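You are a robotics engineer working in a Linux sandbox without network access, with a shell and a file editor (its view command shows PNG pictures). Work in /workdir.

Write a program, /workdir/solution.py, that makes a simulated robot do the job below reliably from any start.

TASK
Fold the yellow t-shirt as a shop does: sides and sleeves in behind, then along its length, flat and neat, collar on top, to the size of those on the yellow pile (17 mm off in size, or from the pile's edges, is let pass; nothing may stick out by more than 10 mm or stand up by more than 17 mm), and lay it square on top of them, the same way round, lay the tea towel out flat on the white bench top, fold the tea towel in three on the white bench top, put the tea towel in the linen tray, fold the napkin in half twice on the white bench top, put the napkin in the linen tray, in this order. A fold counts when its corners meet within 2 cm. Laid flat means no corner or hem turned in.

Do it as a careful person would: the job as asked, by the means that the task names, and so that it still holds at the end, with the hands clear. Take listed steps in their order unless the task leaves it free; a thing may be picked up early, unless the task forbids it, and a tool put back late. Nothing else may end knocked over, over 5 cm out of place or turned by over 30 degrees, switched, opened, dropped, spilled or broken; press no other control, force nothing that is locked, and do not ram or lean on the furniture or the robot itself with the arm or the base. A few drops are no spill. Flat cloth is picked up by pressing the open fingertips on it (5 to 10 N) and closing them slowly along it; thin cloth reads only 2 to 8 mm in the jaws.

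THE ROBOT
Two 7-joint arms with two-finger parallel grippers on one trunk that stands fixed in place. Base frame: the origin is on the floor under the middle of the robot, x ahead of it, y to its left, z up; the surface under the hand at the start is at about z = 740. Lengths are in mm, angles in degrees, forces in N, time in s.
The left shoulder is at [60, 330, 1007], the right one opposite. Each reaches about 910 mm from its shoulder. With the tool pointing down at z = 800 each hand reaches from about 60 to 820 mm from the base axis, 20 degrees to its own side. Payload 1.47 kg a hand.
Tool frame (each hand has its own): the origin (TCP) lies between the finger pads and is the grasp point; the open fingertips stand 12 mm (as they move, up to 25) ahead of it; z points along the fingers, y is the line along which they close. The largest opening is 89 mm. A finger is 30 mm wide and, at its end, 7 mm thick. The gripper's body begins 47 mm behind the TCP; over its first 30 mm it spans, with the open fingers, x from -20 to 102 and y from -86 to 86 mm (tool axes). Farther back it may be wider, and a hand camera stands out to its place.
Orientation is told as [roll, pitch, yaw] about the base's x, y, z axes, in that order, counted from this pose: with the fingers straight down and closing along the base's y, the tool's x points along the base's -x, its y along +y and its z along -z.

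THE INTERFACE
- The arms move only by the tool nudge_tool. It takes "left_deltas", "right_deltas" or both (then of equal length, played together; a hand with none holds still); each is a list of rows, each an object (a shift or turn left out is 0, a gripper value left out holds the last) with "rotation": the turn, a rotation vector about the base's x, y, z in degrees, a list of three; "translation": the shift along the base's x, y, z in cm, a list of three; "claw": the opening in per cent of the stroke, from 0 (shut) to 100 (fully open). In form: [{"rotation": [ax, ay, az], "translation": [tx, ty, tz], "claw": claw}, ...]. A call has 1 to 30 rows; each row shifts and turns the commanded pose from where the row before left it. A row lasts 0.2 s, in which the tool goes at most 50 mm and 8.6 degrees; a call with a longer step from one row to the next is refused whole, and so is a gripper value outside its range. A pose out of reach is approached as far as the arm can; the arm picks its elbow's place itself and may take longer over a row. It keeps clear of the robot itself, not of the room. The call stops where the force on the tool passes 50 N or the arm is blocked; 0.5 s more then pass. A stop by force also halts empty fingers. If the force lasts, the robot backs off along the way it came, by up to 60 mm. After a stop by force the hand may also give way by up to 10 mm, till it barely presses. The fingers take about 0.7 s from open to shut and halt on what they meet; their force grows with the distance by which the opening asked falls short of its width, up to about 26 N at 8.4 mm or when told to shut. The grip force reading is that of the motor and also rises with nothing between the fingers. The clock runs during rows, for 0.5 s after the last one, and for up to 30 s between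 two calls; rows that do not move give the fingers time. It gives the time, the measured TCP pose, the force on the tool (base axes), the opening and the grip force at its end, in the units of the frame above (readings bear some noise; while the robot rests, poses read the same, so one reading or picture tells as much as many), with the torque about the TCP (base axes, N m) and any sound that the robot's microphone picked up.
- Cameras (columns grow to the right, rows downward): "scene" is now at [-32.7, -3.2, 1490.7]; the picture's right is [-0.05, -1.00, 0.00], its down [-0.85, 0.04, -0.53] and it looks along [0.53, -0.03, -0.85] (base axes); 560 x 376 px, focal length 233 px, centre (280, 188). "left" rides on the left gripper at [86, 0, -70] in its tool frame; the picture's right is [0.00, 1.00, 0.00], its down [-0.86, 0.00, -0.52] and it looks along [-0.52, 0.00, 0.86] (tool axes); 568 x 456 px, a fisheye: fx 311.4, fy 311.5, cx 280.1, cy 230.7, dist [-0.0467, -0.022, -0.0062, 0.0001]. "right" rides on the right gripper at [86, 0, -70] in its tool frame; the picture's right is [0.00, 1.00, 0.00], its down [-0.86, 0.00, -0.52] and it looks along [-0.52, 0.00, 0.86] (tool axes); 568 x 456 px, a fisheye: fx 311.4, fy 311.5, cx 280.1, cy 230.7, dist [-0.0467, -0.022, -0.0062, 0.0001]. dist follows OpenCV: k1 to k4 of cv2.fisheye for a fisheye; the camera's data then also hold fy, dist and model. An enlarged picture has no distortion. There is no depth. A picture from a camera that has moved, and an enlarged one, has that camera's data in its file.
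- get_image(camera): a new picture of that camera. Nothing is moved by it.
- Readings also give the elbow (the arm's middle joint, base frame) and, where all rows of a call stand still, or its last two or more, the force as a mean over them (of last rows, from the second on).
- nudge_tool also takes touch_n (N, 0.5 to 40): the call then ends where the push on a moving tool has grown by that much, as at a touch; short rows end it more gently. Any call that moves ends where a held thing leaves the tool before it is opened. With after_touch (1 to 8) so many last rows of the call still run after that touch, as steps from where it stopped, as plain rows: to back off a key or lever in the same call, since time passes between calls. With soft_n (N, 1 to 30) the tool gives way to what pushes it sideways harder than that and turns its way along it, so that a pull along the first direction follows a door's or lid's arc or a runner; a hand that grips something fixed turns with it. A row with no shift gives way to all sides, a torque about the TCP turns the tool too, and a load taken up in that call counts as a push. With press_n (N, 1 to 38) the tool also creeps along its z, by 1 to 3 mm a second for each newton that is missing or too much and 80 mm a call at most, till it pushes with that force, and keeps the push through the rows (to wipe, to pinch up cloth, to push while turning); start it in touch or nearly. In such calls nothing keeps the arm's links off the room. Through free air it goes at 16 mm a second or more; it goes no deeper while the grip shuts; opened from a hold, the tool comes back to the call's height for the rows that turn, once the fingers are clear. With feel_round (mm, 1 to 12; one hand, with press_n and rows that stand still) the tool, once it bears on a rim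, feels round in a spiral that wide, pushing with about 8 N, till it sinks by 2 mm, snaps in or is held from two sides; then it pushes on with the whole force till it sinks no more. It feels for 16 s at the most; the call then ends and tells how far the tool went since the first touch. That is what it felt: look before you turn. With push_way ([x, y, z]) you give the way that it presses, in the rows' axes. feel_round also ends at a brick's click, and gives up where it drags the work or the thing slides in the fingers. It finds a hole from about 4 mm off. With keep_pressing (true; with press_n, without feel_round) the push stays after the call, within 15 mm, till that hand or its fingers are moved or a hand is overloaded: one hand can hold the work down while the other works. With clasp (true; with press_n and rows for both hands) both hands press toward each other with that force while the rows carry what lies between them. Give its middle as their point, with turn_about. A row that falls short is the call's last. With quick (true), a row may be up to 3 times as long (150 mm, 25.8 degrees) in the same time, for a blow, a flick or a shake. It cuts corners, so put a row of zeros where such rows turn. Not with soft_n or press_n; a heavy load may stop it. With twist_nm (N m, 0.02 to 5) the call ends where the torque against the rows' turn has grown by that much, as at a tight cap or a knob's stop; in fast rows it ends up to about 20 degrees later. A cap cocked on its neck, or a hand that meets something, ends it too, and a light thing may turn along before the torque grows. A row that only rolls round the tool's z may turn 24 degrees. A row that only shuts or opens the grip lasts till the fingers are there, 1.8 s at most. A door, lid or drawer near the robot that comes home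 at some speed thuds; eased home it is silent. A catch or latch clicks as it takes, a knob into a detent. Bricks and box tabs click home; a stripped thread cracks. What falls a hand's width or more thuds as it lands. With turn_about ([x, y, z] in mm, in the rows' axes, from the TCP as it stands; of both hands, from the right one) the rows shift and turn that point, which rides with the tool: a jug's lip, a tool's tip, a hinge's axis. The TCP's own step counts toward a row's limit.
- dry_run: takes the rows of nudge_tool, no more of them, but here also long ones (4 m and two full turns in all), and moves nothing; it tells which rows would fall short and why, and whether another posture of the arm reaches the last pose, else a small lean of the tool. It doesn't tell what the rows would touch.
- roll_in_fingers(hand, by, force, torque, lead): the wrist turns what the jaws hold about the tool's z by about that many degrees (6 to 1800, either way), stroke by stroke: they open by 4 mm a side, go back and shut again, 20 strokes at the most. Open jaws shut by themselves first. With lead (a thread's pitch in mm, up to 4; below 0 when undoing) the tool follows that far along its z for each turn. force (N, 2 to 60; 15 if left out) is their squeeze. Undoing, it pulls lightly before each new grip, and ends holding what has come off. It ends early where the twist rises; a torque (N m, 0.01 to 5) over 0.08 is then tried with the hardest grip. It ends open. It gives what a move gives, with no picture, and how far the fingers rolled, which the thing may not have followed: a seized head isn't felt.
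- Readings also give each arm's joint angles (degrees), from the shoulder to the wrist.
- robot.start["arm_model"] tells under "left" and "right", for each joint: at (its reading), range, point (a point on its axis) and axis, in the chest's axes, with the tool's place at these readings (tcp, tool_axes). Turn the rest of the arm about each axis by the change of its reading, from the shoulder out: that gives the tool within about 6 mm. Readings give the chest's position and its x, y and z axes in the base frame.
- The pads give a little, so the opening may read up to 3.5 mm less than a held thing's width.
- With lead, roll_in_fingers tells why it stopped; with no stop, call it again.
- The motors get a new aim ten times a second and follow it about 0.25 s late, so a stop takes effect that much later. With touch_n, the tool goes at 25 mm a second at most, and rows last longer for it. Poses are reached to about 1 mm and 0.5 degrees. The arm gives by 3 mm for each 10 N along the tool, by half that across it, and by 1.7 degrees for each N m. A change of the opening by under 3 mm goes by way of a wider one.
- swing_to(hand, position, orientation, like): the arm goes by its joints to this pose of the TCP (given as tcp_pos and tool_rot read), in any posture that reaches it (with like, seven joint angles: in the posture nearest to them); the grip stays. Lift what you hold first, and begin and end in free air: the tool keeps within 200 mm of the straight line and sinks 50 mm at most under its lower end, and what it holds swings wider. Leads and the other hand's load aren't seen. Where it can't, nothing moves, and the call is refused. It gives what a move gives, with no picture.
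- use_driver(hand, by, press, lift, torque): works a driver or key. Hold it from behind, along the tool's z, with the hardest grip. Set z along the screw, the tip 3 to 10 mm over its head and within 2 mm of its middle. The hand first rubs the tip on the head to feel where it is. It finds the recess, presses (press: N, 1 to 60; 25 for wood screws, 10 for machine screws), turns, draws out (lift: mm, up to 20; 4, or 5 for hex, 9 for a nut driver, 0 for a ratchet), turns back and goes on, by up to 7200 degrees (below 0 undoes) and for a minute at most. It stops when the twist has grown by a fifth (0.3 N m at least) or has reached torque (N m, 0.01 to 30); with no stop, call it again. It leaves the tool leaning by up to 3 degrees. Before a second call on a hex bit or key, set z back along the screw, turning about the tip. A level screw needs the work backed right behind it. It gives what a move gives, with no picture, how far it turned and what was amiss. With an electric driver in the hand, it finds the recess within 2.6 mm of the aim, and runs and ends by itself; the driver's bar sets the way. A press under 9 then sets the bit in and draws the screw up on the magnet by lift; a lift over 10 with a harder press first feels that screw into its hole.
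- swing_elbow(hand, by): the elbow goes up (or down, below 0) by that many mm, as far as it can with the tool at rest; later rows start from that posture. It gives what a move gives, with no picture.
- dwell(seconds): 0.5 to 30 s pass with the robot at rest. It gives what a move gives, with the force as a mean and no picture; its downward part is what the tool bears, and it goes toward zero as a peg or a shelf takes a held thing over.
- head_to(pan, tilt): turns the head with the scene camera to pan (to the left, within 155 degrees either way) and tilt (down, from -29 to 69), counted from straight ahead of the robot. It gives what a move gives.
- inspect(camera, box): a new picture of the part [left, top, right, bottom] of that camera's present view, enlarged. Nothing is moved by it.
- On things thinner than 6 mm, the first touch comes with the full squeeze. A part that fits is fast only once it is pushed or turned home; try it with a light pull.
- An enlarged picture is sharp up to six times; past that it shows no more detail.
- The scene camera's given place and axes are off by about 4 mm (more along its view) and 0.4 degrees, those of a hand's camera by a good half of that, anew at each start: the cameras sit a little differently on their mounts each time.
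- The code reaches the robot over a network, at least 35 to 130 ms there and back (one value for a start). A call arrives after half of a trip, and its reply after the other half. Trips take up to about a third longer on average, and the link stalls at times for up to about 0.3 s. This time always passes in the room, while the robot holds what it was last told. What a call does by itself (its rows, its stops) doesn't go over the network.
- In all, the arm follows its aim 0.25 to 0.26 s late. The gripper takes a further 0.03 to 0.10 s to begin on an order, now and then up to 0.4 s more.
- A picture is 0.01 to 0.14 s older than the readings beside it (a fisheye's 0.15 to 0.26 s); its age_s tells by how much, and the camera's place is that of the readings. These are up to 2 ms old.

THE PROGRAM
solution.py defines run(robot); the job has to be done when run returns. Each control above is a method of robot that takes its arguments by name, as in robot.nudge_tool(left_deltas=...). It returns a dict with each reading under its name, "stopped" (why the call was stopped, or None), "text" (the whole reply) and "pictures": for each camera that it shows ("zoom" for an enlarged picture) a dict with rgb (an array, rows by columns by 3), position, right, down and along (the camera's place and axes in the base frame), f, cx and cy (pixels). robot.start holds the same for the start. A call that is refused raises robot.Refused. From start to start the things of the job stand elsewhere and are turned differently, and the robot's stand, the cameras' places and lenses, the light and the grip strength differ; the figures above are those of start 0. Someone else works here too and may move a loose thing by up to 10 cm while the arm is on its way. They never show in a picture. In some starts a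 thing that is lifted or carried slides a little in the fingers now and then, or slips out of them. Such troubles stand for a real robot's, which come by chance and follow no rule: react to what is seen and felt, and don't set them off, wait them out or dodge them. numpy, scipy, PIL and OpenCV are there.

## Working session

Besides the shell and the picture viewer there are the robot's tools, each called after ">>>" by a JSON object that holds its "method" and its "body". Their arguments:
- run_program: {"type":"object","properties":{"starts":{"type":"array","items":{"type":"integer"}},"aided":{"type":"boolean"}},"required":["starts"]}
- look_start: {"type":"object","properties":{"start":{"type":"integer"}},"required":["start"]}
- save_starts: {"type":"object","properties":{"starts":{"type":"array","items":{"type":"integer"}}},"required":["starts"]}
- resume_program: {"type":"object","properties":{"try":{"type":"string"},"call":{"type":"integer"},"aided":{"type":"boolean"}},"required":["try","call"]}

Start 0 reads:
clock: 0.0
left_tcp_pos: [440.2, 465.9, 999.9]
left_tool_rot: [0.0, 0.0, 0.0]
left_ft_force: [0.5, 0.1, 0.2]
left_moment: [0.0, 0.02, -0.01]
left_gripper_width: 88.9
left_gripper_force: 0.1
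left_joint angles: [-58.4, -17.1, 34.9, 125.7, 10.4, 68.8, 151.5]
left_elbow: [59.4, 277.0, 1298.4]
right_tcp_pos: [530.3, 20.3, 992.8]
right_tool_rot: [0.0, 0.0, -0.1]
right_ft_force: [0.1, 0.4, 0.1]
right_moment: [-0.02, -0.01, 0.0]
right_gripper_width: 88.7
right_gripper_force: 0.0
right_joint angles: [22.0, 23.3, 18.8, 83.3, -7.6, 74.6, -138.6]
right_elbow: [203.0, -253.7, 1255.9]
chest position: [-0.1, 0.0, 1007.0]
chest axes: [[1.0, 0.0, 0.0], [0.0, 1.0, 0.0], [0.0, 0.0, 1.0]]
head pan, tilt: [-2.7, 58.1]
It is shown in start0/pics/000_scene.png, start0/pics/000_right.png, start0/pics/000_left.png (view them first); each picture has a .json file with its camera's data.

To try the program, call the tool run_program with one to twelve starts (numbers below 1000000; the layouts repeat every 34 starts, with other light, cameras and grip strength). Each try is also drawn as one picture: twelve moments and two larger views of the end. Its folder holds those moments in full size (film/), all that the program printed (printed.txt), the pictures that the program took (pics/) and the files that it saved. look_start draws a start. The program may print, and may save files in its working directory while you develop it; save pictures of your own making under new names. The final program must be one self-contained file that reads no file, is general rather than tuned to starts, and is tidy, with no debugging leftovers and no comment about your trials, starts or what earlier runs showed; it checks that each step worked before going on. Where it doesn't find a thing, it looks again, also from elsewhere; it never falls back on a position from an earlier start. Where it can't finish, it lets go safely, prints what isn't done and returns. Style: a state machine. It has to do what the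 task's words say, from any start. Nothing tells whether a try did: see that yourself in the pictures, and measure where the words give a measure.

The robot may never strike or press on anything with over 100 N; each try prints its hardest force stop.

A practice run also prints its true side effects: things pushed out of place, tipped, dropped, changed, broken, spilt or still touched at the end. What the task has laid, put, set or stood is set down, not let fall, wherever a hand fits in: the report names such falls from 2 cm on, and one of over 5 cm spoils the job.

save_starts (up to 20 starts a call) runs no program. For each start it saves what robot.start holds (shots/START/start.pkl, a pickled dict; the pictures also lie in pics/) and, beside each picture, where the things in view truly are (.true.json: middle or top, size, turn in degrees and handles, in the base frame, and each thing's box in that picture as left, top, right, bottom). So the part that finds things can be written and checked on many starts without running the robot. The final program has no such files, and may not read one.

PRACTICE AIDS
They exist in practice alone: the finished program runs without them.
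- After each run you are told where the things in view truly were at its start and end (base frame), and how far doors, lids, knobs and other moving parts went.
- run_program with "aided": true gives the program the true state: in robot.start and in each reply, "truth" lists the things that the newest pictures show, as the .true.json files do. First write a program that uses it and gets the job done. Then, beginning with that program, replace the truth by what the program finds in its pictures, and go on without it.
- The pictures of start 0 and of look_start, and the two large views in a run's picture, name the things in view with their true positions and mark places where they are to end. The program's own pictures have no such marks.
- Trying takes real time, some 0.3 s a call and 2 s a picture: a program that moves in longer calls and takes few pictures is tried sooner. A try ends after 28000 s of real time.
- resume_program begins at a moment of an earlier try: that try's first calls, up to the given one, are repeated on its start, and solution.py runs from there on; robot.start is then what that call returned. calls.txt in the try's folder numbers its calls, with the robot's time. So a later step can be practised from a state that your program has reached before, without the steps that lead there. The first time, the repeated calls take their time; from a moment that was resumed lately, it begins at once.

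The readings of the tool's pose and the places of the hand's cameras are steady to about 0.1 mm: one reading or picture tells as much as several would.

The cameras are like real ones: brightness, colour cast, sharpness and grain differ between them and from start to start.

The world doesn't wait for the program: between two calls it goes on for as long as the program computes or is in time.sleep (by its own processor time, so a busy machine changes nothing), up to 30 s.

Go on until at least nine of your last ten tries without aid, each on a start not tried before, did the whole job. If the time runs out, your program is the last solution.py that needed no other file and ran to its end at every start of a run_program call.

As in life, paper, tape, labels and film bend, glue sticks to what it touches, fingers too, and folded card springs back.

```bash
cd /workdir; ls -laR . | head -50; nproc; free -g; python3 -V; python3 -c "import numpy, scipy, cv2, PIL; print(numpy.__version__, scipy.__version__, cv2.__version__, PIL.__version__)"; pip list 2>/dev/null
```

```text
.:
total 16
drwxr-xr-x  4 agent agent 4096 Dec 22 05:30 .
drwxr-xr-x 22 root  root  4096 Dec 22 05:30 ..
drwxr-xr-x  2 agent agent 4096 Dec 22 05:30 pics
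drwxr-xr-x  3 agent agent 4096 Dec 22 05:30 start0

./pics:
total 8
drwxr-xr-x 2 agent agent 4096 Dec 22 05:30 .
drwxr-xr-x 4 agent agent 4096 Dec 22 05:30 ..

./start0:
total 12
drwxr-xr-x 3 agent agent 4096 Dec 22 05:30 .
drwxr-xr-x 4 agent agent 4096 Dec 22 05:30 ..
drwxr-xr-x 2 agent agent 4096 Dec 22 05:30 pics

./start0/pics:
total 924
drwxr-xr-x 2 agent agent   4096 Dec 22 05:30 .
drwxr-xr-x 3 agent agent   4096 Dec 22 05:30 ..
-rw-r--r-- 1 agent agent    272 Jan  1  1970 000_left.json
-rw-r--r-- 1 agent agent 318069 Jan  1  1970 000_left.png
-rw-r--r-- 1 agent agent    271 Jan  1  1970 000_right.json
-rw-r--r-- 1 agent agent 327174 Jan  1  1970 000_right.png
-rw-r--r-- 1 agent agent    194 Jan  1  1970 000_scene.json
-rw-r--r-- 1 agent agent 276905 Jan  1  1970 000_scene.png
2
               total        used        free      shared  buff/cache   available
Mem:               3           0           3           0           0           3
Swap:              0           0           0
Python 3.13.15
2.3.5 1.16.1 4.12.0 12.3.0
```

View /workdir/start0/pics/000_scene.png

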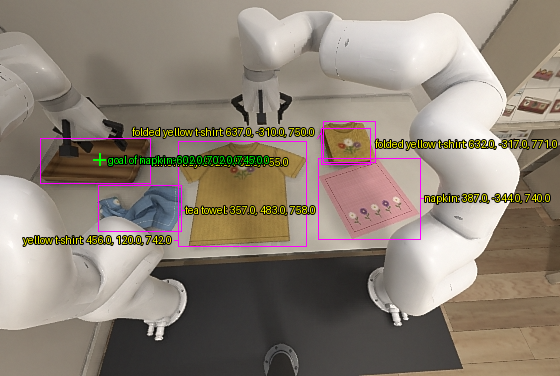

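View /workdir/start0/pics/000_right.png

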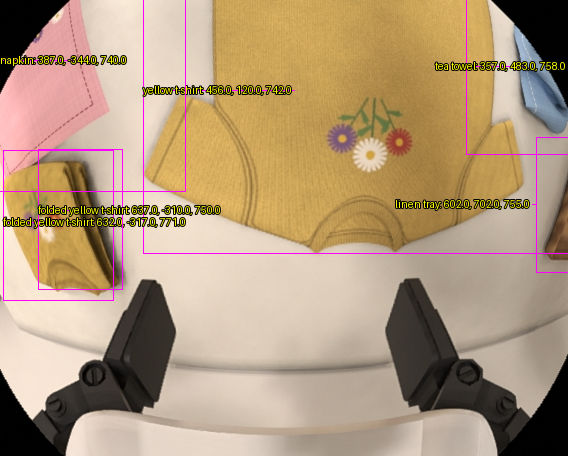

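View /workdir/start0/pics/000_left.png

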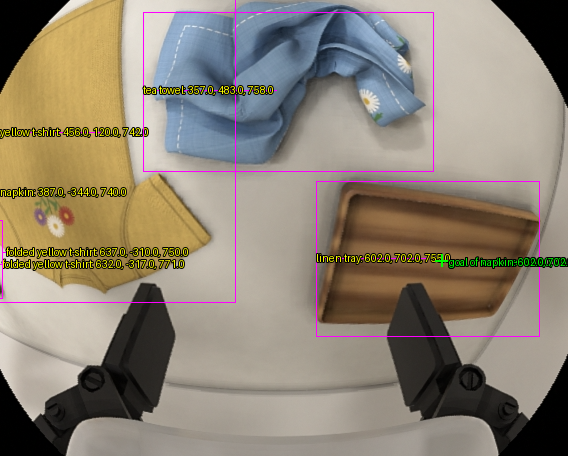

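>>> {"method": "save_starts", "body": {"starts": [0,1,2,3,4,5,6,7,8,9,10,11,12,13,14,15,16,17,18,19]}}

```text
shots/0: start.pkl, pics/000_scene.true.json, pics/000_right.true.json, pics/000_left.true.json
shots/1: start.pkl, pics/000_scene.true.json, pics/000_right.true.json, pics/000_left.true.json
shots/2: start.pkl, pics/000_scene.true.json, pics/000_right.true.json, pics/000_left.true.json
shots/3: start.pkl, pics/000_scene.true.json, pics/000_right.true.json, pics/000_left.true.json
shots/4: start.pkl, pics/000_scene.true.json, pics/000_right.true.json, pics/000_left.true.json
shots/5: start.pkl, pics/000_scene.true.json, pics/000_right.true.json, pics/000_left.true.json
shots/6: start.pkl, pics/000_scene.true.json, pics/000_right.true.json, pics/000_left.true.json
shots/7: start.pkl, pics/000_scene.true.json, pics/000_right.true.json, pics/000_left.true.json
shots/8: start.pkl, pics/000_scene.true.json, pics/000_right.true.json, pics/000_left.true.json
shots/9: start.pkl, pics/000_scene.true.json, pics/000_right.true.json, pics/000_left.true.json
shots/10: start.pkl, pics/000_scene.true.json, pics/000_right.true.json, pics/000_left.true.json
shots/11: start.pkl, pics/000_scene.true.json, pics/000_right.true.json, pics/000_left.true.json
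shots/12: start.pkl, pics/000_scene.true.json, pics/000_right.true.json, pics/000_left.true.json
shots/13: start.pkl, pics/000_scene.true.json, pics/000_right.true.json, pics/000_left.true.json
shots/14: start.pkl, pics/000_scene.true.json, pics/000_right.true.json, pics/000_left.true.json
shots/15: start.pkl, pics/000_scene.true.json, pics/000_right.true.json, pics/000_left.true.json
shots/16: start.pkl, pics/000_scene.true.json, pics/000_right.true.json, pics/000_left.true.json
shots/17: start.pkl, pics/000_scene.true.json, pics/000_right.true.json, pics/000_left.true.json
shots/18: start.pkl, pics/000_scene.true.json, pics/000_right.true.json, pics/000_left.true.json
shots/19: start.pkl, pics/000_scene.true.json, pics/000_right.true.json, pics/000_left.true.json
```

```bash
cd /workdir; cat start0/pics/*.json
```

```text
{"position": [355.3, 464.8, 1070.4], "right": [0.0005, 1.0, -0.0004], "down": [0.8565, -0.0002, 0.5161], "along": [0.5161, -0.0007, -0.8565], "f": 311.4, "cx": 280.1, "cy": 230.7, "fy": 311.5, "dist": [-0.0467, -0.022, -0.0062, 0.0001], "model": "fisheye", "age_s": 0.213}{"position": [445.3, 20.6, 1062.8], "right": [0.0018, 1.0, -0.0007], "down": [0.8561, -0.0012, 0.5168], "along": [0.5168, -0.0016, -0.8561], "f": 311.4, "cx": 280.1, "cy": 230.7, "fy": 311.5, "dist": [-0.0467, -0.022, -0.0062, 0.0001], "model": "fisheye", "age_s": 0.227}{"position": [-32.7, -3.2, 1490.7], "right": [-0.0474, -0.9989, 0.0], "down": [-0.8483, 0.0403, -0.528], "along": [0.5274, -0.025, -0.8492], "f": 233.0, "cx": 280.0, "cy": 188.0, "age_s": 0.031}
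```

```bash
cd /workdir; ls shots/0 shots/0/pics; cat shots/0/pics/000_scene.true.json; echo; python3 -c "
import pickle
d=pickle.load(open('shots/0/start.pkl','rb'))
for k,v in d.items():
    if k=='pictures':
        for c,p in v.items():
            print(c,{a:(b if a!='rgb' else b.shape) for a,b in p.items()})
    else: print(k,repr(v))
"
```

```text
shots/0:
pics
start.pkl

shots/0/pics:
000_left.json
000_left.png
000_left.true.json
000_right.json
000_right.png
000_right.true.json
000_scene.json
000_scene.png
000_scene.true.json
{"time_s": 0.0, "things": [{"name": "yellow t-shirt", "centre": [456.0, 120.0, 742.0], "corners": [[225.0, 287.0, 742.0], [225.0, -46.0, 742.0], [571.0, -132.0, 743.0], [571.0, 372.0, 743.0]], "top_z": 748.0, "own_corners": [[225.0, 287.0, 742.0], [225.0, -46.0, 742.0], [571.0, -132.0, 743.0], [571.0, 372.0, 743.0]], "lies_open": 1.0, "neck": [659.0, 120.0, 742.0], "box": [178, 141, 306, 246]}, {"name": "tea towel", "centre": [357.0, 483.0, 758.0], "corners": [[313.0, 605.0, 741.0], [280.0, 355.0, 741.0], [442.0, 343.0, 756.0], [388.0, 618.0, 752.0]], "top_z": 802.0, "own_corners": [[300.0, 550.0, 741.0], [388.0, 618.0, 752.0], [407.0, 367.0, 741.0], [280.0, 355.0, 741.0]], "lies_open": 0.28, "box": [98, 185, 181, 231]}, {"name": "white bench top", "top": [565.0, 120.0, 740.0], "size": [1620.0, 740.0], "yaw": 90.0}, {"name": "tray", "top": [602.0, 702.0, 745.0], "size": [338.0, 198.0], "yaw": -95.0}, {"name": "napkin", "centre": [387.0, -344.0, 740.0], "corners": [[219.0, -254.0, 740.0], [298.0, -513.0, 740.0], [555.0, -432.0, 740.0], [478.0, -177.0, 740.0]], "top_z": 747.0, "own_corners": [[219.0, -254.0, 740.0], [298.0, -513.0, 740.0], [555.0, -432.0, 740.0], [478.0, -177.0, 740.0]], "lies_open": 1.0, "box": [318, 158, 420, 239]}, {"name":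 "linen tray", "centre": [602.0, 702.0, 755.0], "size": [350.0, 210.0, 30.0], "yaw": -95.0, "tilt": 0, "foot_top_z": [740.0, 770.0], "box": [40, 138, 150, 183]}, {"name": "folded yellow t-shirt", "centre": [632.0, -317.0, 771.0], "size": [189.0, 229.0, 21.0], "yaw": -88.0, "tilt": 0, "foot_top_z": [761.0, 782.0], "box": [323, 121, 375, 162]}, {"name": "folded yellow t-shirt", "centre": [637.0, -310.0, 750.0], "size": [189.0, 229.0, 21.0], "yaw": -91.0, "tilt": 0, "foot_top_z": [740.0, 761.0], "box": [321, 128, 370, 164]}]}
stopped None
text 'clock: 0.0\nleft_tcp_pos: [440.2, 465.9, 999.9]\nleft_tool_rot: [0.0, 0.0, 0.0]\nleft_ft_force: [0.5, 0.1, 0.2]\nleft_moment: [0.0, 0.02, -0.01]\nleft_gripper_width: 88.9\nleft_gripper_force: 0.1\nleft_joint angles: [-58.4, -17.1, 34.9, 125.7, 10.4, 68.8, 151.5]\nleft_elbow: [59.4, 277.0, 1298.4]\nright_tcp_pos: [530.3, 20.3, 992.8]\nright_tool_rot: [0.0, 0.0, -0.1]\nright_ft_force: [0.1, 0.4, 0.1]\nright_moment: [-0.02, -0.01, 0.0]\nright_gripper_width: 88.7\nright_gripper_force: 0.0\nright_joint angles: [22.0, 23.3, 18.8, 83.3, -7.6, 74.6, -138.6]\nright_elbow: [203.0, -253.7, 1255.9]\nchest position: [-0.1, 0.0, 1007.0]\nchest axes: [[1.0, 0.0, 0.0], [0.0, 1.0, 0.0], [0.0, 0.0, 1.0]]\nhead pan, tilt: [-2.7, 58.1]'
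clock 0.0
left_tcp_pos [440.2, 465.9, 999.9]
left_tool_rot [0.0, 0.0, 0.0]
left_ft_force [0.5, 0.1, 0.2]
left_moment [0.0, 0.02, -0.01]
left_gripper_width 88.9
left_gripper_force 0.1
left_joint angles [-58.4, -17.1, 34.9, 125.7, 10.4, 68.8, 151.5]
left_elbow [59.4, 277.0, 1298.4]
right_tcp_pos [530.3, 20.3, 992.8]
right_tool_rot [0.0, 0.0, -0.1]
right_ft_force [0.1, 0.4, 0.1]
right_moment [-0.02, -0.01, 0.0]
right_gripper_width 88.7
right_gripper_force 0.0
right_joint angles [22.0, 23.3, 18.8, 83.3, -7.6, 74.6, -138.6]
right_elbow [203.0, -253.7, 1255.9]
chest position [-0.1, 0.0, 1007.0]
chest axes [[1.0, 0.0, 0.0], [0.0, 1.0, 0.0], [0.0, 0.0, 1.0]]
head pan, tilt [-2.7, 58.1]
scene {'position': array([ -32.7,   -3.2, 1490.7]), 'right': array([-0.0474, -0.9989,  0.    ]), 'down': array([-0.8483,  0.0403, -0.528 ]), 'along': array([ 0.5274, -0.025 , -0.8492]), 'f': 233.0, 'cx': 280.0, 'cy': 188.0, 'age_s': 0.031, 'rgb': (376, 560, 3)}
right {'position': array([ 445.3,   20.6, 1062.8]), 'right': array([ 1.8e-03,  1.0e+00, -7.0e-04]), 'down': array([ 0.8561, -0.0012,  0.5168]), 'along': array([ 0.5168, -0.0016, -0.8561]), 'f': 311.4, 'cx': 280.1, 'cy': 230.7, 'fy': 311.5, 'dist': array([-0.0467, -0.022 , -0.0062,  0.0001]), 'model': 'fisheye', 'age_s': 0.227, 'rgb': (456, 568, 3)}
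left {'position': array([ 355.3,  464.8, 1070.4]), 'right': array([ 5.e-04,  1.e+00, -4.e-04]), 'down': array([ 8.565e-01, -2.000e-04,  5.161e-01]), 'along': array([ 5.161e-01, -7.000e-04, -8.565e-01]), 'f': 311.4, 'cx': 280.1, 'cy': 230.7, 'fy': 311.5, 'dist': array([-0.0467, -0.022 , -0.0062,  0.0001]), 'model': 'fisheye', 'age_s': 0.213, 'rgb': (456, 568, 3)}
arm_model {'left': {'at': [-58.45, -17.08, 34.9, 125.71, 10.38, 68.78, 151.46], 'range': [[-175.0, 175.0], [-116.0, 118.0], [-175.0, 175.0], [-3.0, 181.0], [-175.0, 175.0], [-95.0, 178.0], [-175.0, 175.0]], 'point': [[60.0, 330.0, 0.0], [60.0, 330.0, 0.0], [15.0, 256.7, 280.1], [62.1, 276.0, 292.7], [373.5, 429.5, 239.6], [373.5, 429.5, 239.6], [440.2, 465.8, 142.6]], 'axis': [[0.0, 0.0, -1.0], [-0.8521, 0.5233, 0.0], [0.1537, 0.2503, -0.9559], [-0.4127, 0.8952, 0.168], [-0.8187, -0.4454, 0.3624], [-0.4778, 0.8785, 0.0002], [0.0004, 0.0, 1.0]], 'slides': [False, False, False, False, False, False, False], 'tcp': [440.1, 465.8, -7.2], 'tool_axes': [[-1.0, -0.0001, 0.0004], [-0.0001, 1.0, 0.0], [-0.0004, 0.0, -1.0]]}, 'right': {'at': [21.99, 23.32, 18.78, 83.32, -7.62, 74.6, -138.56], 'range': [[-175.0, 175.0], [-116.0, 118.0], [-175.0, 175.0], [-3.0, 181.0], [-175.0, 175.0], [-95.0, 178.0], [-175.0, 175.0]], 'point': [[60.0, -330.0, 0.0], [60.0, -330.0, 0.0], [167.5, -286.6, 269.1], [203.5, -253.8, 249.4], [473.4, -29.8, 232.5], [473.4, -29.8, 232.5], [530.5, 20.4, 135.5]], 'axis': [[0.0, 0.0, 1.0], [-0.3744, 0.9273, 0.0], [0.367, 0.1482, 0.9183], [-0.6287, 0.7671, 0.1275], [0.7236, 0.6371, -0.2655], [-0.6609, 0.7505, -0.0003], [0.0002, -0.0002, -1.0]], 'slides': [False, False, False, False, False, False, False], 'tcp': [530.5, 20.4, -14.3], 'tool_axes': [[-1.0, 0.0012, -0.0002], [0.0012, 1.0, -0.0002], [0.0002, -0.0002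, -1.0]]}}
```

>>> {"method": "save_starts", "body": {"starts": [20,21,22,23,24,25,26,27,28,29,30,31,32,33]}}

```text
shots/20: start.pkl, pics/000_scene.true.json, pics/000_right.true.json, pics/000_left.true.json
shots/21: start.pkl, pics/000_scene.true.json, pics/000_right.true.json, pics/000_left.true.json
shots/22: start.pkl, pics/000_scene.true.json, pics/000_right.true.json, pics/000_left.true.json
shots/23: start.pkl, pics/000_scene.true.json, pics/000_right.true.json, pics/000_left.true.json
shots/24: start.pkl, pics/000_scene.true.json, pics/000_right.true.json, pics/000_left.true.json
shots/25: start.pkl, pics/000_scene.true.json, pics/000_right.true.json, pics/000_left.true.json
shots/26: start.pkl, pics/000_scene.true.json, pics/000_right.true.json, pics/000_left.true.json
shots/27: start.pkl, pics/000_scene.true.json, pics/000_right.true.json, pics/000_left.true.json
shots/28: start.pkl, pics/000_scene.true.json, pics/000_right.true.json, pics/000_left.true.json
shots/29: start.pkl, pics/000_scene.true.json, pics/000_right.true.json, pics/000_left.true.json
shots/30: start.pkl, pics/000_scene.true.json, pics/000_right.true.json, pics/000_left.true.json
shots/31: start.pkl, pics/000_scene.true.json, pics/000_right.true.json, pics/000_left.true.json
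shots/32: start.pkl, pics/000_scene.true.json, pics/000_right.true.json, pics/000_left.true.json
shots/33: start.pkl, pics/000_scene.true.json, pics/000_right.true.json, pics/000_left.true.json
```

```bash
cd /workdir; mkdir -p dev view; cat > dev/mont.py <<'E'
import cv2, numpy as np, sys
def mont(files, cols, out, scale=1.0, labels=None, crop=None):
    ims=[]
    for i,f in enumerate(files):
        im=cv2.imread(f) if isinstance(f,str) else f.copy()
        if crop: im=im[crop[1]:crop[3],crop[0]:crop[2]]
        if scale!=1: im=cv2.resize(im,None,fx=scale,fy=scale,interpolation=cv2.INTER_CUBIC if scale>1 else cv2.INTER_AREA)
        im=np.ascontiguousarray(im)
        if labels: cv2.putText(im,str(labels[i]),(4,16),0,0.55,(0,0,255),2)
        ims.append(im)
    h=max(i.shape[0] for i in ims); w=max(i.shape[1] for i in ims)
    rows=(len(ims)+cols-1)//cols
    M=np.zeros((rows*h,cols*w,3),np.uint8)
    for k,im in enumerate(ims):
        M[k//cols*h:k//cols*h+im.shape[0],k%cols*w:k%cols*w+im.shape[1]]=im
    cv2.imwrite(out,M)
E
python3 -c "
import sys; sys.path.insert(0,'dev')
from mont import mont
for j in range(3):
    r=[s for s in range(j*12,min(34,j*12+12))]
    mont([f'shots/{s}/pics/000_scene.png' for s in r],3,f'view/m{j}.png',labels=r,crop=(0,40,560,320))
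"
python3 - <<'E'
import json,pickle,numpy as np
for s in range(34):
    T={}
    for c in ['scene','left','right']:
        for t in json.load(open(f'/workdir/shots/{s}/pics/000_{c}.true.json'))['things']:
            T.setdefault(t['name'],[])
            tt={k:v for k,v in t.items() if k!='box'}
            if tt not in T[t['name']]: T[t['name']].append(tt)
    print('==',s)
    for n,l in T.items():
        for t in l:
            if 'own_corners' in t:
                c=np.array(t['own_corners']); 
                print('  ',n,t['centre'],'sides',np.round(np.linalg.norm(c-np.roll(c,-1,0),axis=1)),t.get('neck'),t['lies_open'],t['top_z'])
            elif n!='tray': print('  ',n,t.get('centre',t.get('top')),t['size'],t['yaw'])
E
```

```text
== 0
   yellow t-shirt [456.0, 120.0, 742.0] sides [333. 357. 504. 356.] [659.0, 120.0, 742.0] 1.0 748.0
   tea towel [357.0, 483.0, 758.0] sides [112. 252. 128. 196.] None 0.28 802.0
   white bench top [565.0, 120.0, 740.0] [1620.0, 740.0] 90.0
   napkin [387.0, -344.0, 740.0] sides [271. 269. 266. 270.] None 1.0 747.0
   linen tray [602.0, 702.0, 755.0] [350.0, 210.0, 30.0] -95.0
   folded yellow t-shirt [632.0, -317.0, 771.0] [189.0, 229.0, 21.0] -88.0
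   folded yellow t-shirt [637.0, -310.0, 750.0] [189.0, 229.0, 21.0] -91.0
== 1
   yellow t-shirt [456.0, -30.0, 742.0] sides [333. 357. 505. 357.] [659.0, -30.0, 742.0] 1.0 748.0
   tea towel [357.0, 333.0, 758.0] sides [111. 252. 128. 196.] None 0.28 802.0
   white bench top [565.0, -30.0, 740.0] [1620.0, 740.0] 90.0
   napkin [384.0, -475.0, 740.0] sides [270. 270. 270. 270.] None 1.0 740.0
   linen tray [652.0, 369.0, 755.0] [350.0, 210.0, 30.0] -4.0
== 2
   yellow t-shirt [456.0, 70.0, 742.0] sides [333. 357. 505. 357.] [659.0, 70.0, 742.0] 1.0 748.0
   tea towel [357.0, 433.0, 758.0] sides [111. 252. 128. 196.] None 0.28 802.0
   white bench top [565.0, 70.0, 740.0] [1620.0, 740.0] 90.0
   napkin [363.0, -372.0, 740.0] sides [270. 270. 270. 270.] None 1.0 740.0
   linen tray [704.0, 574.0, 755.0] [350.0, 210.0, 30.0] -97.0
   folded yellow t-shirt [754.0, -271.0, 771.0] [189.0, 229.0, 21.0] -101.0
   folded yellow t-shirt [761.0, -266.0, 750.0] [189.0, 229.0, 21.0] -104.0
== 3
   yellow t-shirt [456.0, 20.0, 742.0] sides [333. 357. 505. 357.] [659.0, 20.0, 742.0] 1.0 748.0
   tea towel [357.0, 383.0, 758.0] sides [111. 252. 128. 196.] None 0.28 802.0
   white bench top [565.0, 20.0, 740.0] [1620.0, 740.0] 90.0
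   napkin [367.0, -411.0, 740.0] sides [270. 269. 269. 270.] None 1.0 740.0
   folded yellow t-shirt [645.0, -354.0, 771.0] [189.0, 229.0, 21.0] -90.0
   folded yellow t-shirt [651.0, -348.0, 750.0] [189.0, 229.0, 21.0] -93.0
== 4
   yellow t-shirt [506.0, -30.0, 742.0] sides [333. 357. 505. 357.] [709.0, -30.0, 742.0] 1.0 748.0
   tea towel [407.0, 333.0, 758.0] sides [111. 252. 128. 196.] None 0.28 802.0
   white bench top [615.0, -30.0, 740.0] [1620.0, 740.0] 90.0
   napkin [413.0, -451.0, 740.0] sides [270. 270. 270. 270.] None 1.0 740.0
   folded yellow t-shirt [828.0, -337.0, 771.0] [189.0, 229.0, 21.0] -99.0
   folded yellow t-shirt [834.0, -332.0, 750.0] [189.0, 229.0, 21.0] -101.0
== 5
   yellow t-shirt [456.0, 20.0, 742.0] sides [333. 357. 505. 357.] [659.0, 20.0, 742.0] 1.0 748.0
   tea towel [357.0, 383.0, 758.0] sides [111. 252. 128. 196.] None 0.28 802.0
   white bench top [565.0, 20.0, 740.0] [1620.0, 740.0] 90.0
   napkin [375.0, -413.0, 740.0] sides [270. 270. 270. 270.] None 1.0 740.0
   linen tray [640.0, 499.0, 755.0] [350.0, 210.0, 30.0] 96.0
   folded yellow t-shirt [794.0, -233.0, 771.0] [189.0, 229.0, 21.0] -95.0
== 6
   yellow t-shirt [506.0, -30.0, 742.0] sides [333. 357. 505. 357.] [709.0, -30.0, 742.0] 1.0 748.0
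   tea towel [407.0, 333.0, 758.0] sides [111. 252. 128. 196.] None 0.28 802.0
   white bench top [615.0, -30.0, 740.0] [1620.0, 740.0] 90.0
   napkin [425.0, -462.0, 740.0] sides [270. 269. 269. 270.] None 1.0 740.0
== 7
   yellow t-shirt [456.0, 70.0, 742.0] sides [333. 357. 504. 356.] [659.0, 70.0, 742.0] 1.0 748.0
   tea towel [357.0, 433.0, 758.0] sides [112. 252. 128. 196.] None 0.28 802.0
   white bench top [565.0, 70.0, 740.0] [1620.0, 740.0] 90.0
   napkin [359.0, -361.0, 740.0] sides [270. 270. 270. 270.] None 1.0 740.0
== 8
   yellow t-shirt [456.0, 20.0, 742.0] sides [333. 357. 504. 356.] [659.0, 20.0, 742.0] 1.0 748.0
   tea towel [357.0, 383.0, 758.0] sides [112. 252. 128. 196.] None 0.28 802.0
   white bench top [565.0, 20.0, 740.0] [1620.0, 740.0] 90.0
   napkin [368.0, -408.0, 740.0] sides [270. 270. 270. 270.] None 1.0 740.0
   folded yellow t-shirt [650.0, -355.0, 771.0] [189.0, 229.0, 21.0] -87.0
   folded yellow t-shirt [656.0, -348.0, 750.0] [189.0, 229.0, 21.0] -89.0
== 9
   yellow t-shirt [456.0, 70.0, 742.0] sides [333. 357. 505. 357.] [659.0, 70.0, 742.0] 1.0 748.0
   tea towel [357.0, 433.0, 758.0] sides [111. 252. 128. 196.] None 0.28 802.0
   white bench top [565.0, 70.0, 740.0] [1620.0, 740.0] 90.0
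   napkin [345.0, -375.0, 740.0] sides [270. 270. 270. 270.] None 1.0 740.0
== 10
   yellow t-shirt [456.0, 70.0, 742.0] sides [333. 357. 505. 357.] [659.0, 70.0, 742.0] 1.0 748.0
   tea towel [357.0, 433.0, 758.0] sides [111. 252. 128. 196.] None 0.28 802.0
   white bench top [565.0, 70.0, 740.0] [1620.0, 740.0] 90.0
   napkin [334.0, -362.0, 740.0] sides [269. 270. 270. 269.] None 1.0 740.0
   linen tray [679.0, 525.0, 755.0] [350.0, 210.0, 30.0] -21.0
== 11
   yellow t-shirt [456.0, -30.0, 742.0] sides [333. 357. 504. 356.] [659.0, -30.0, 742.0] 1.0 748.0
   tea towel [357.0, 333.0, 758.0] sides [112. 252. 128. 196.] None 0.28 802.0
   white bench top [565.0, -30.0, 740.0] [1620.0, 740.0] 90.0
   napkin [386.0, -473.0, 740.0] sides [270. 270. 270. 270.] None 1.0 740.0
== 12
   yellow t-shirt [456.0, 70.0, 742.0] sides [333. 357. 505. 357.] [659.0, 70.0, 742.0] 1.0 748.0
   tea towel [357.0, 433.0, 758.0] sides [111. 252. 128. 196.] None 0.28 802.0
   white bench top [565.0, 70.0, 740.0] [1620.0, 740.0] 90.0
   napkin [365.0, -383.0, 740.0] sides [270. 270. 270. 270.] None 1.0 740.0
   folded yellow t-shirt [730.0, -322.0, 771.0] [189.0, 229.0, 21.0] -56.0
   folded yellow t-shirt [731.0, -314.0, 750.0] [189.0, 229.0, 21.0] -59.0
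   linen tray [727.0, 635.0, 755.0] [350.0, 210.0, 30.0] -5.0
== 13
   yellow t-shirt [506.0, -30.0, 742.0] sides [333. 357. 504. 356.] [709.0, -30.0, 742.0] 1.0 748.0
   tea towel [407.0, 333.0, 758.0] sides [112. 252. 128. 196.] None 0.28 802.0
   white bench top [615.0, -30.0, 740.0] [1620.0, 740.0] 90.0
   napkin [435.0, -479.0, 740.0] sides [271. 271. 271. 271.] None 1.0 740.0
== 14
   yellow t-shirt [506.0, -30.0, 742.0] sides [333. 357. 504. 356.] [709.0, -30.0, 742.0] 1.0 748.0
   tea towel [407.0, 333.0, 758.0] sides [112. 252. 128. 196.] None 0.28 802.0
   white bench top [615.0, -30.0, 740.0] [1620.0, 740.0] 90.0
   napkin [396.0, -478.0, 740.0] sides [269. 269. 269. 269.] None 1.0 740.0
== 15
   yellow t-shirt [456.0, 20.0, 742.0] sides [333. 357. 504. 356.] [659.0, 20.0, 742.0] 1.0 748.0
   tea towel [357.0, 383.0, 758.0] sides [112. 252. 128. 196.] None 0.28 802.0
   white bench top [565.0, 20.0, 740.0] [1620.0, 740.0] 90.0
   napkin [399.0, -421.0, 740.0] sides [271. 271. 271. 271.] None 1.0 740.0
   linen tray [649.0, 594.0, 755.0] [350.0, 210.0, 30.0] -178.0
== 16
   yellow t-shirt [456.0, -80.0, 742.0] sides [333. 357. 505. 357.] [659.0, -80.0, 742.0] 1.0 748.0
   tea towel [357.0, 283.0, 758.0] sides [111. 252. 128. 196.] None 0.28 802.0
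   white bench top [565.0, -80.0, 740.0] [1620.0, 740.0] 90.0
   napkin [385.0, -493.0, 740.0] sides [270. 270. 270. 270.] None 1.0 740.0
== 17
   yellow t-shirt [456.0, 20.0, 742.0] sides [333. 357. 504. 356.] [659.0, 20.0, 742.0] 1.0 748.0
   tea towel [357.0, 383.0, 758.0] sides [112. 252. 128. 196.] None 0.28 802.0
   white bench top [565.0, 20.0, 740.0] [1620.0, 740.0] 90.0
   napkin [384.0, -412.0, 740.0] sides [270. 270. 270. 270.] None 1.0 740.0
   linen tray [673.0, 612.0, 755.0] [350.0, 210.0, 30.0] -136.0
== 18
   yellow t-shirt [456.0, 70.0, 742.0] sides [333. 357. 505. 357.] [659.0, 70.0, 742.0] 1.0 748.0
   tea towel [357.0, 433.0, 758.0] sides [111. 252. 128. 196.] None 0.28 802.0
   white bench top [565.0, 70.0, 740.0] [1620.0, 740.0] 90.0
   napkin [399.0, -359.0, 740.0] sides [270. 270. 270. 270.] None 1.0 740.0
== 19
   yellow t-shirt [456.0, -80.0, 742.0] sides [333. 357. 505. 357.] [659.0, -80.0, 742.0] 1.0 748.0
   tea towel [357.0, 283.0, 758.0] sides [111. 252. 128. 196.] None 0.28 802.0
   white bench top [565.0, -80.0, 740.0] [1620.0, 740.0] 90.0
   napkin [342.0, -500.0, 740.0] sides [269. 269. 269. 270.] None 1.0 740.0
   folded yellow t-shirt [711.0, -428.0, 771.0] [189.0, 229.0, 21.0] -86.0
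== 20
   yellow t-shirt [506.0, 20.0, 742.0] sides [333. 357. 505. 357.] [709.0, 20.0, 742.0] 1.0 748.0
   tea towel [407.0, 383.0, 758.0] sides [111. 252. 128. 196.] None 0.28 802.0
   white bench top [615.0, 20.0, 740.0] [1620.0, 740.0] 90.0
   napkin [456.0, -398.0, 740.0] sides [270. 270. 270. 270.] None 1.0 740.0
== 21
   yellow t-shirt [456.0, 20.0, 742.0] sides [333. 357. 505. 357.] [659.0, 20.0, 742.0] 1.0 748.0
   tea towel [357.0, 383.0, 758.0] sides [111. 252. 128. 196.] None 0.28 802.0
   white bench top [565.0, 20.0, 740.0] [1620.0, 740.0] 90.0
   napkin [353.0, -412.0, 740.0] sides [270. 270. 270. 270.] None 1.0 740.0
   linen tray [775.0, 510.0, 755.0] [350.0, 210.0, 30.0] -96.0
== 22
   yellow t-shirt [456.0, -80.0, 742.0] sides [333. 357. 505. 357.] [659.0, -80.0, 742.0] 1.0 748.0
   tea towel [357.0, 283.0, 758.0] sides [111. 252. 128. 196.] None 0.28 802.0
   white bench top [565.0, -80.0, 740.0] [1620.0, 740.0] 90.0
   napkin [379.0, -545.0, 740.0] sides [270. 270. 271. 270.] None 1.0 740.0
== 23
   yellow t-shirt [456.0, 70.0, 742.0] sides [333. 357. 504. 356.] [659.0, 70.0, 742.0] 1.0 748.0
   tea towel [357.0, 433.0, 758.0] sides [112. 252. 128. 196.] None 0.28 802.0
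   white bench top [565.0, 70.0, 740.0] [1620.0, 740.0] 90.0
   napkin [367.0, -362.0, 740.0] sides [270. 270. 270. 270.] None 1.0 740.0
== 24
   yellow t-shirt [456.0, 20.0, 742.0] sides [333. 357. 504. 356.] [659.0, 20.0, 742.0] 1.0 748.0
   tea towel [357.0, 383.0, 758.0] sides [112. 252. 128. 196.] None 0.28 802.0
   white bench top [565.0, 20.0, 740.0] [1620.0, 740.0] 90.0
   napkin [376.0, -420.0, 740.0] sides [269. 269. 269. 269.] None 1.0 740.0
   linen tray [723.0, 585.0, 755.0] [350.0, 210.0, 30.0] -21.0
== 25
   yellow t-shirt [456.0, -80.0, 742.0] sides [333. 357. 505. 357.] [659.0, -80.0, 742.0] 1.0 748.0
   tea towel [357.0, 283.0, 758.0] sides [111. 252. 128. 196.] None 0.28 802.0
   white bench top [565.0, -80.0, 740.0] [1620.0, 740.0] 90.0
   napkin [332.0, -492.0, 740.0] sides [270. 269. 270. 270.] None 1.0 740.0
== 26
   yellow t-shirt [506.0, 20.0, 742.0] sides [333. 357. 505. 357.] [709.0, 20.0, 742.0] 1.0 748.0
   tea towel [407.0, 383.0, 758.0] sides [111. 252. 128. 196.] None 0.28 802.0
   white bench top [615.0, 20.0, 740.0] [1620.0, 740.0] 90.0
   napkin [414.0, -415.0, 740.0] sides [271. 270. 270. 271.] None 1.0 740.0
== 27
   yellow t-shirt [506.0, -80.0, 742.0] sides [333. 357. 505. 357.] [709.0, -80.0, 742.0] 1.0 748.0
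   tea towel [407.0, 283.0, 758.0] sides [111. 252. 128. 196.] None 0.28 802.0
   white bench top [615.0, -80.0, 740.0] [1620.0, 740.0] 90.0
   napkin [391.0, -523.0, 740.0] sides [270. 270. 270. 270.] None 1.0 740.0
== 28
   yellow t-shirt [456.0, 70.0, 742.0] sides [333. 357. 505. 357.] [659.0, 70.0, 742.0] 1.0 748.0
   tea towel [357.0, 433.0, 758.0] sides [111. 252. 128. 196.] None 0.28 802.0
   white bench top [565.0, 70.0, 740.0] [1620.0, 740.0] 90.0
   napkin [370.0, -380.0, 740.0] sides [270. 270. 270. 270.] None 1.0 740.0
   linen tray [731.0, 579.0, 755.0] [350.0, 210.0, 30.0] -32.0
== 29
   yellow t-shirt [456.0, 70.0, 742.0] sides [333. 357. 504. 356.] [659.0, 70.0, 742.0] 1.0 748.0
   tea towel [357.0, 433.0, 758.0] sides [112. 252. 128. 196.] None 0.28 802.0
   white bench top [565.0, 70.0, 740.0] [1620.0, 740.0] 90.0
   napkin [385.0, -369.0, 740.0] sides [270. 270. 270. 270.] None 1.0 740.0
   folded yellow t-shirt [653.0, -318.0, 771.0] [189.0, 229.0, 21.0] -84.0
   folded yellow t-shirt [658.0, -311.0, 750.0] [189.0, 229.0, 21.0] -87.0
   linen tray [774.0, 616.0, 755.0] [350.0, 210.0, 30.0] -75.0
== 30
   yellow t-shirt [456.0, -30.0, 742.0] sides [333. 357. 505. 357.] [659.0, -30.0, 742.0] 1.0 748.0
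   tea towel [357.0, 333.0, 758.0] sides [111. 252. 128. 196.] None 0.28 802.0
   white bench top [565.0, -30.0, 740.0] [1620.0, 740.0] 90.0
   napkin [369.0, -484.0, 740.0] sides [270. 270. 270. 270.] None 1.0 740.0
   linen tray [731.0, 457.0, 755.0] [350.0, 210.0, 30.0] -76.0
== 31
   yellow t-shirt [556.0, 70.0, 742.0] sides [333. 357. 505. 357.] [759.0, 70.0, 742.0] 1.0 748.0
   tea towel [457.0, 433.0, 758.0] sides [111. 252. 128. 196.] None 0.28 802.0
   white bench top [665.0, 70.0, 740.0] [1620.0, 740.0] 90.0
   napkin [474.0, -366.0, 740.0] sides [270. 270. 270. 270.] None 1.0 740.0
   linen tray [713.0, 528.0, 755.0] [350.0, 210.0, 30.0] -99.0
== 32
   yellow t-shirt [506.0, 70.0, 742.0] sides [333. 357. 504. 356.] [709.0, 70.0, 742.0] 1.0 748.0
   tea towel [407.0, 433.0, 758.0] sides [112. 252. 128. 196.] None 0.28 802.0
   white bench top [615.0, 70.0, 740.0] [1620.0, 740.0] 90.0
   napkin [422.0, -372.0, 740.0] sides [269. 269. 269. 269.] None 1.0 740.0
== 33
   yellow t-shirt [456.0, -30.0, 742.0] sides [333. 357. 504. 356.] [659.0, -30.0, 742.0] 1.0 748.0
   tea towel [357.0, 333.0, 758.0] sides [112. 252. 128. 196.] None 0.28 802.0
   white bench top [565.0, -30.0, 740.0] [1620.0, 740.0] 90.0
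   napkin [376.0, -459.0, 740.0] sides [269. 269. 269. 269.] None 1.0 740.0
   linen tray [698.0, 517.0, 755.0] [350.0, 210.0, 30.0] -14.0
```

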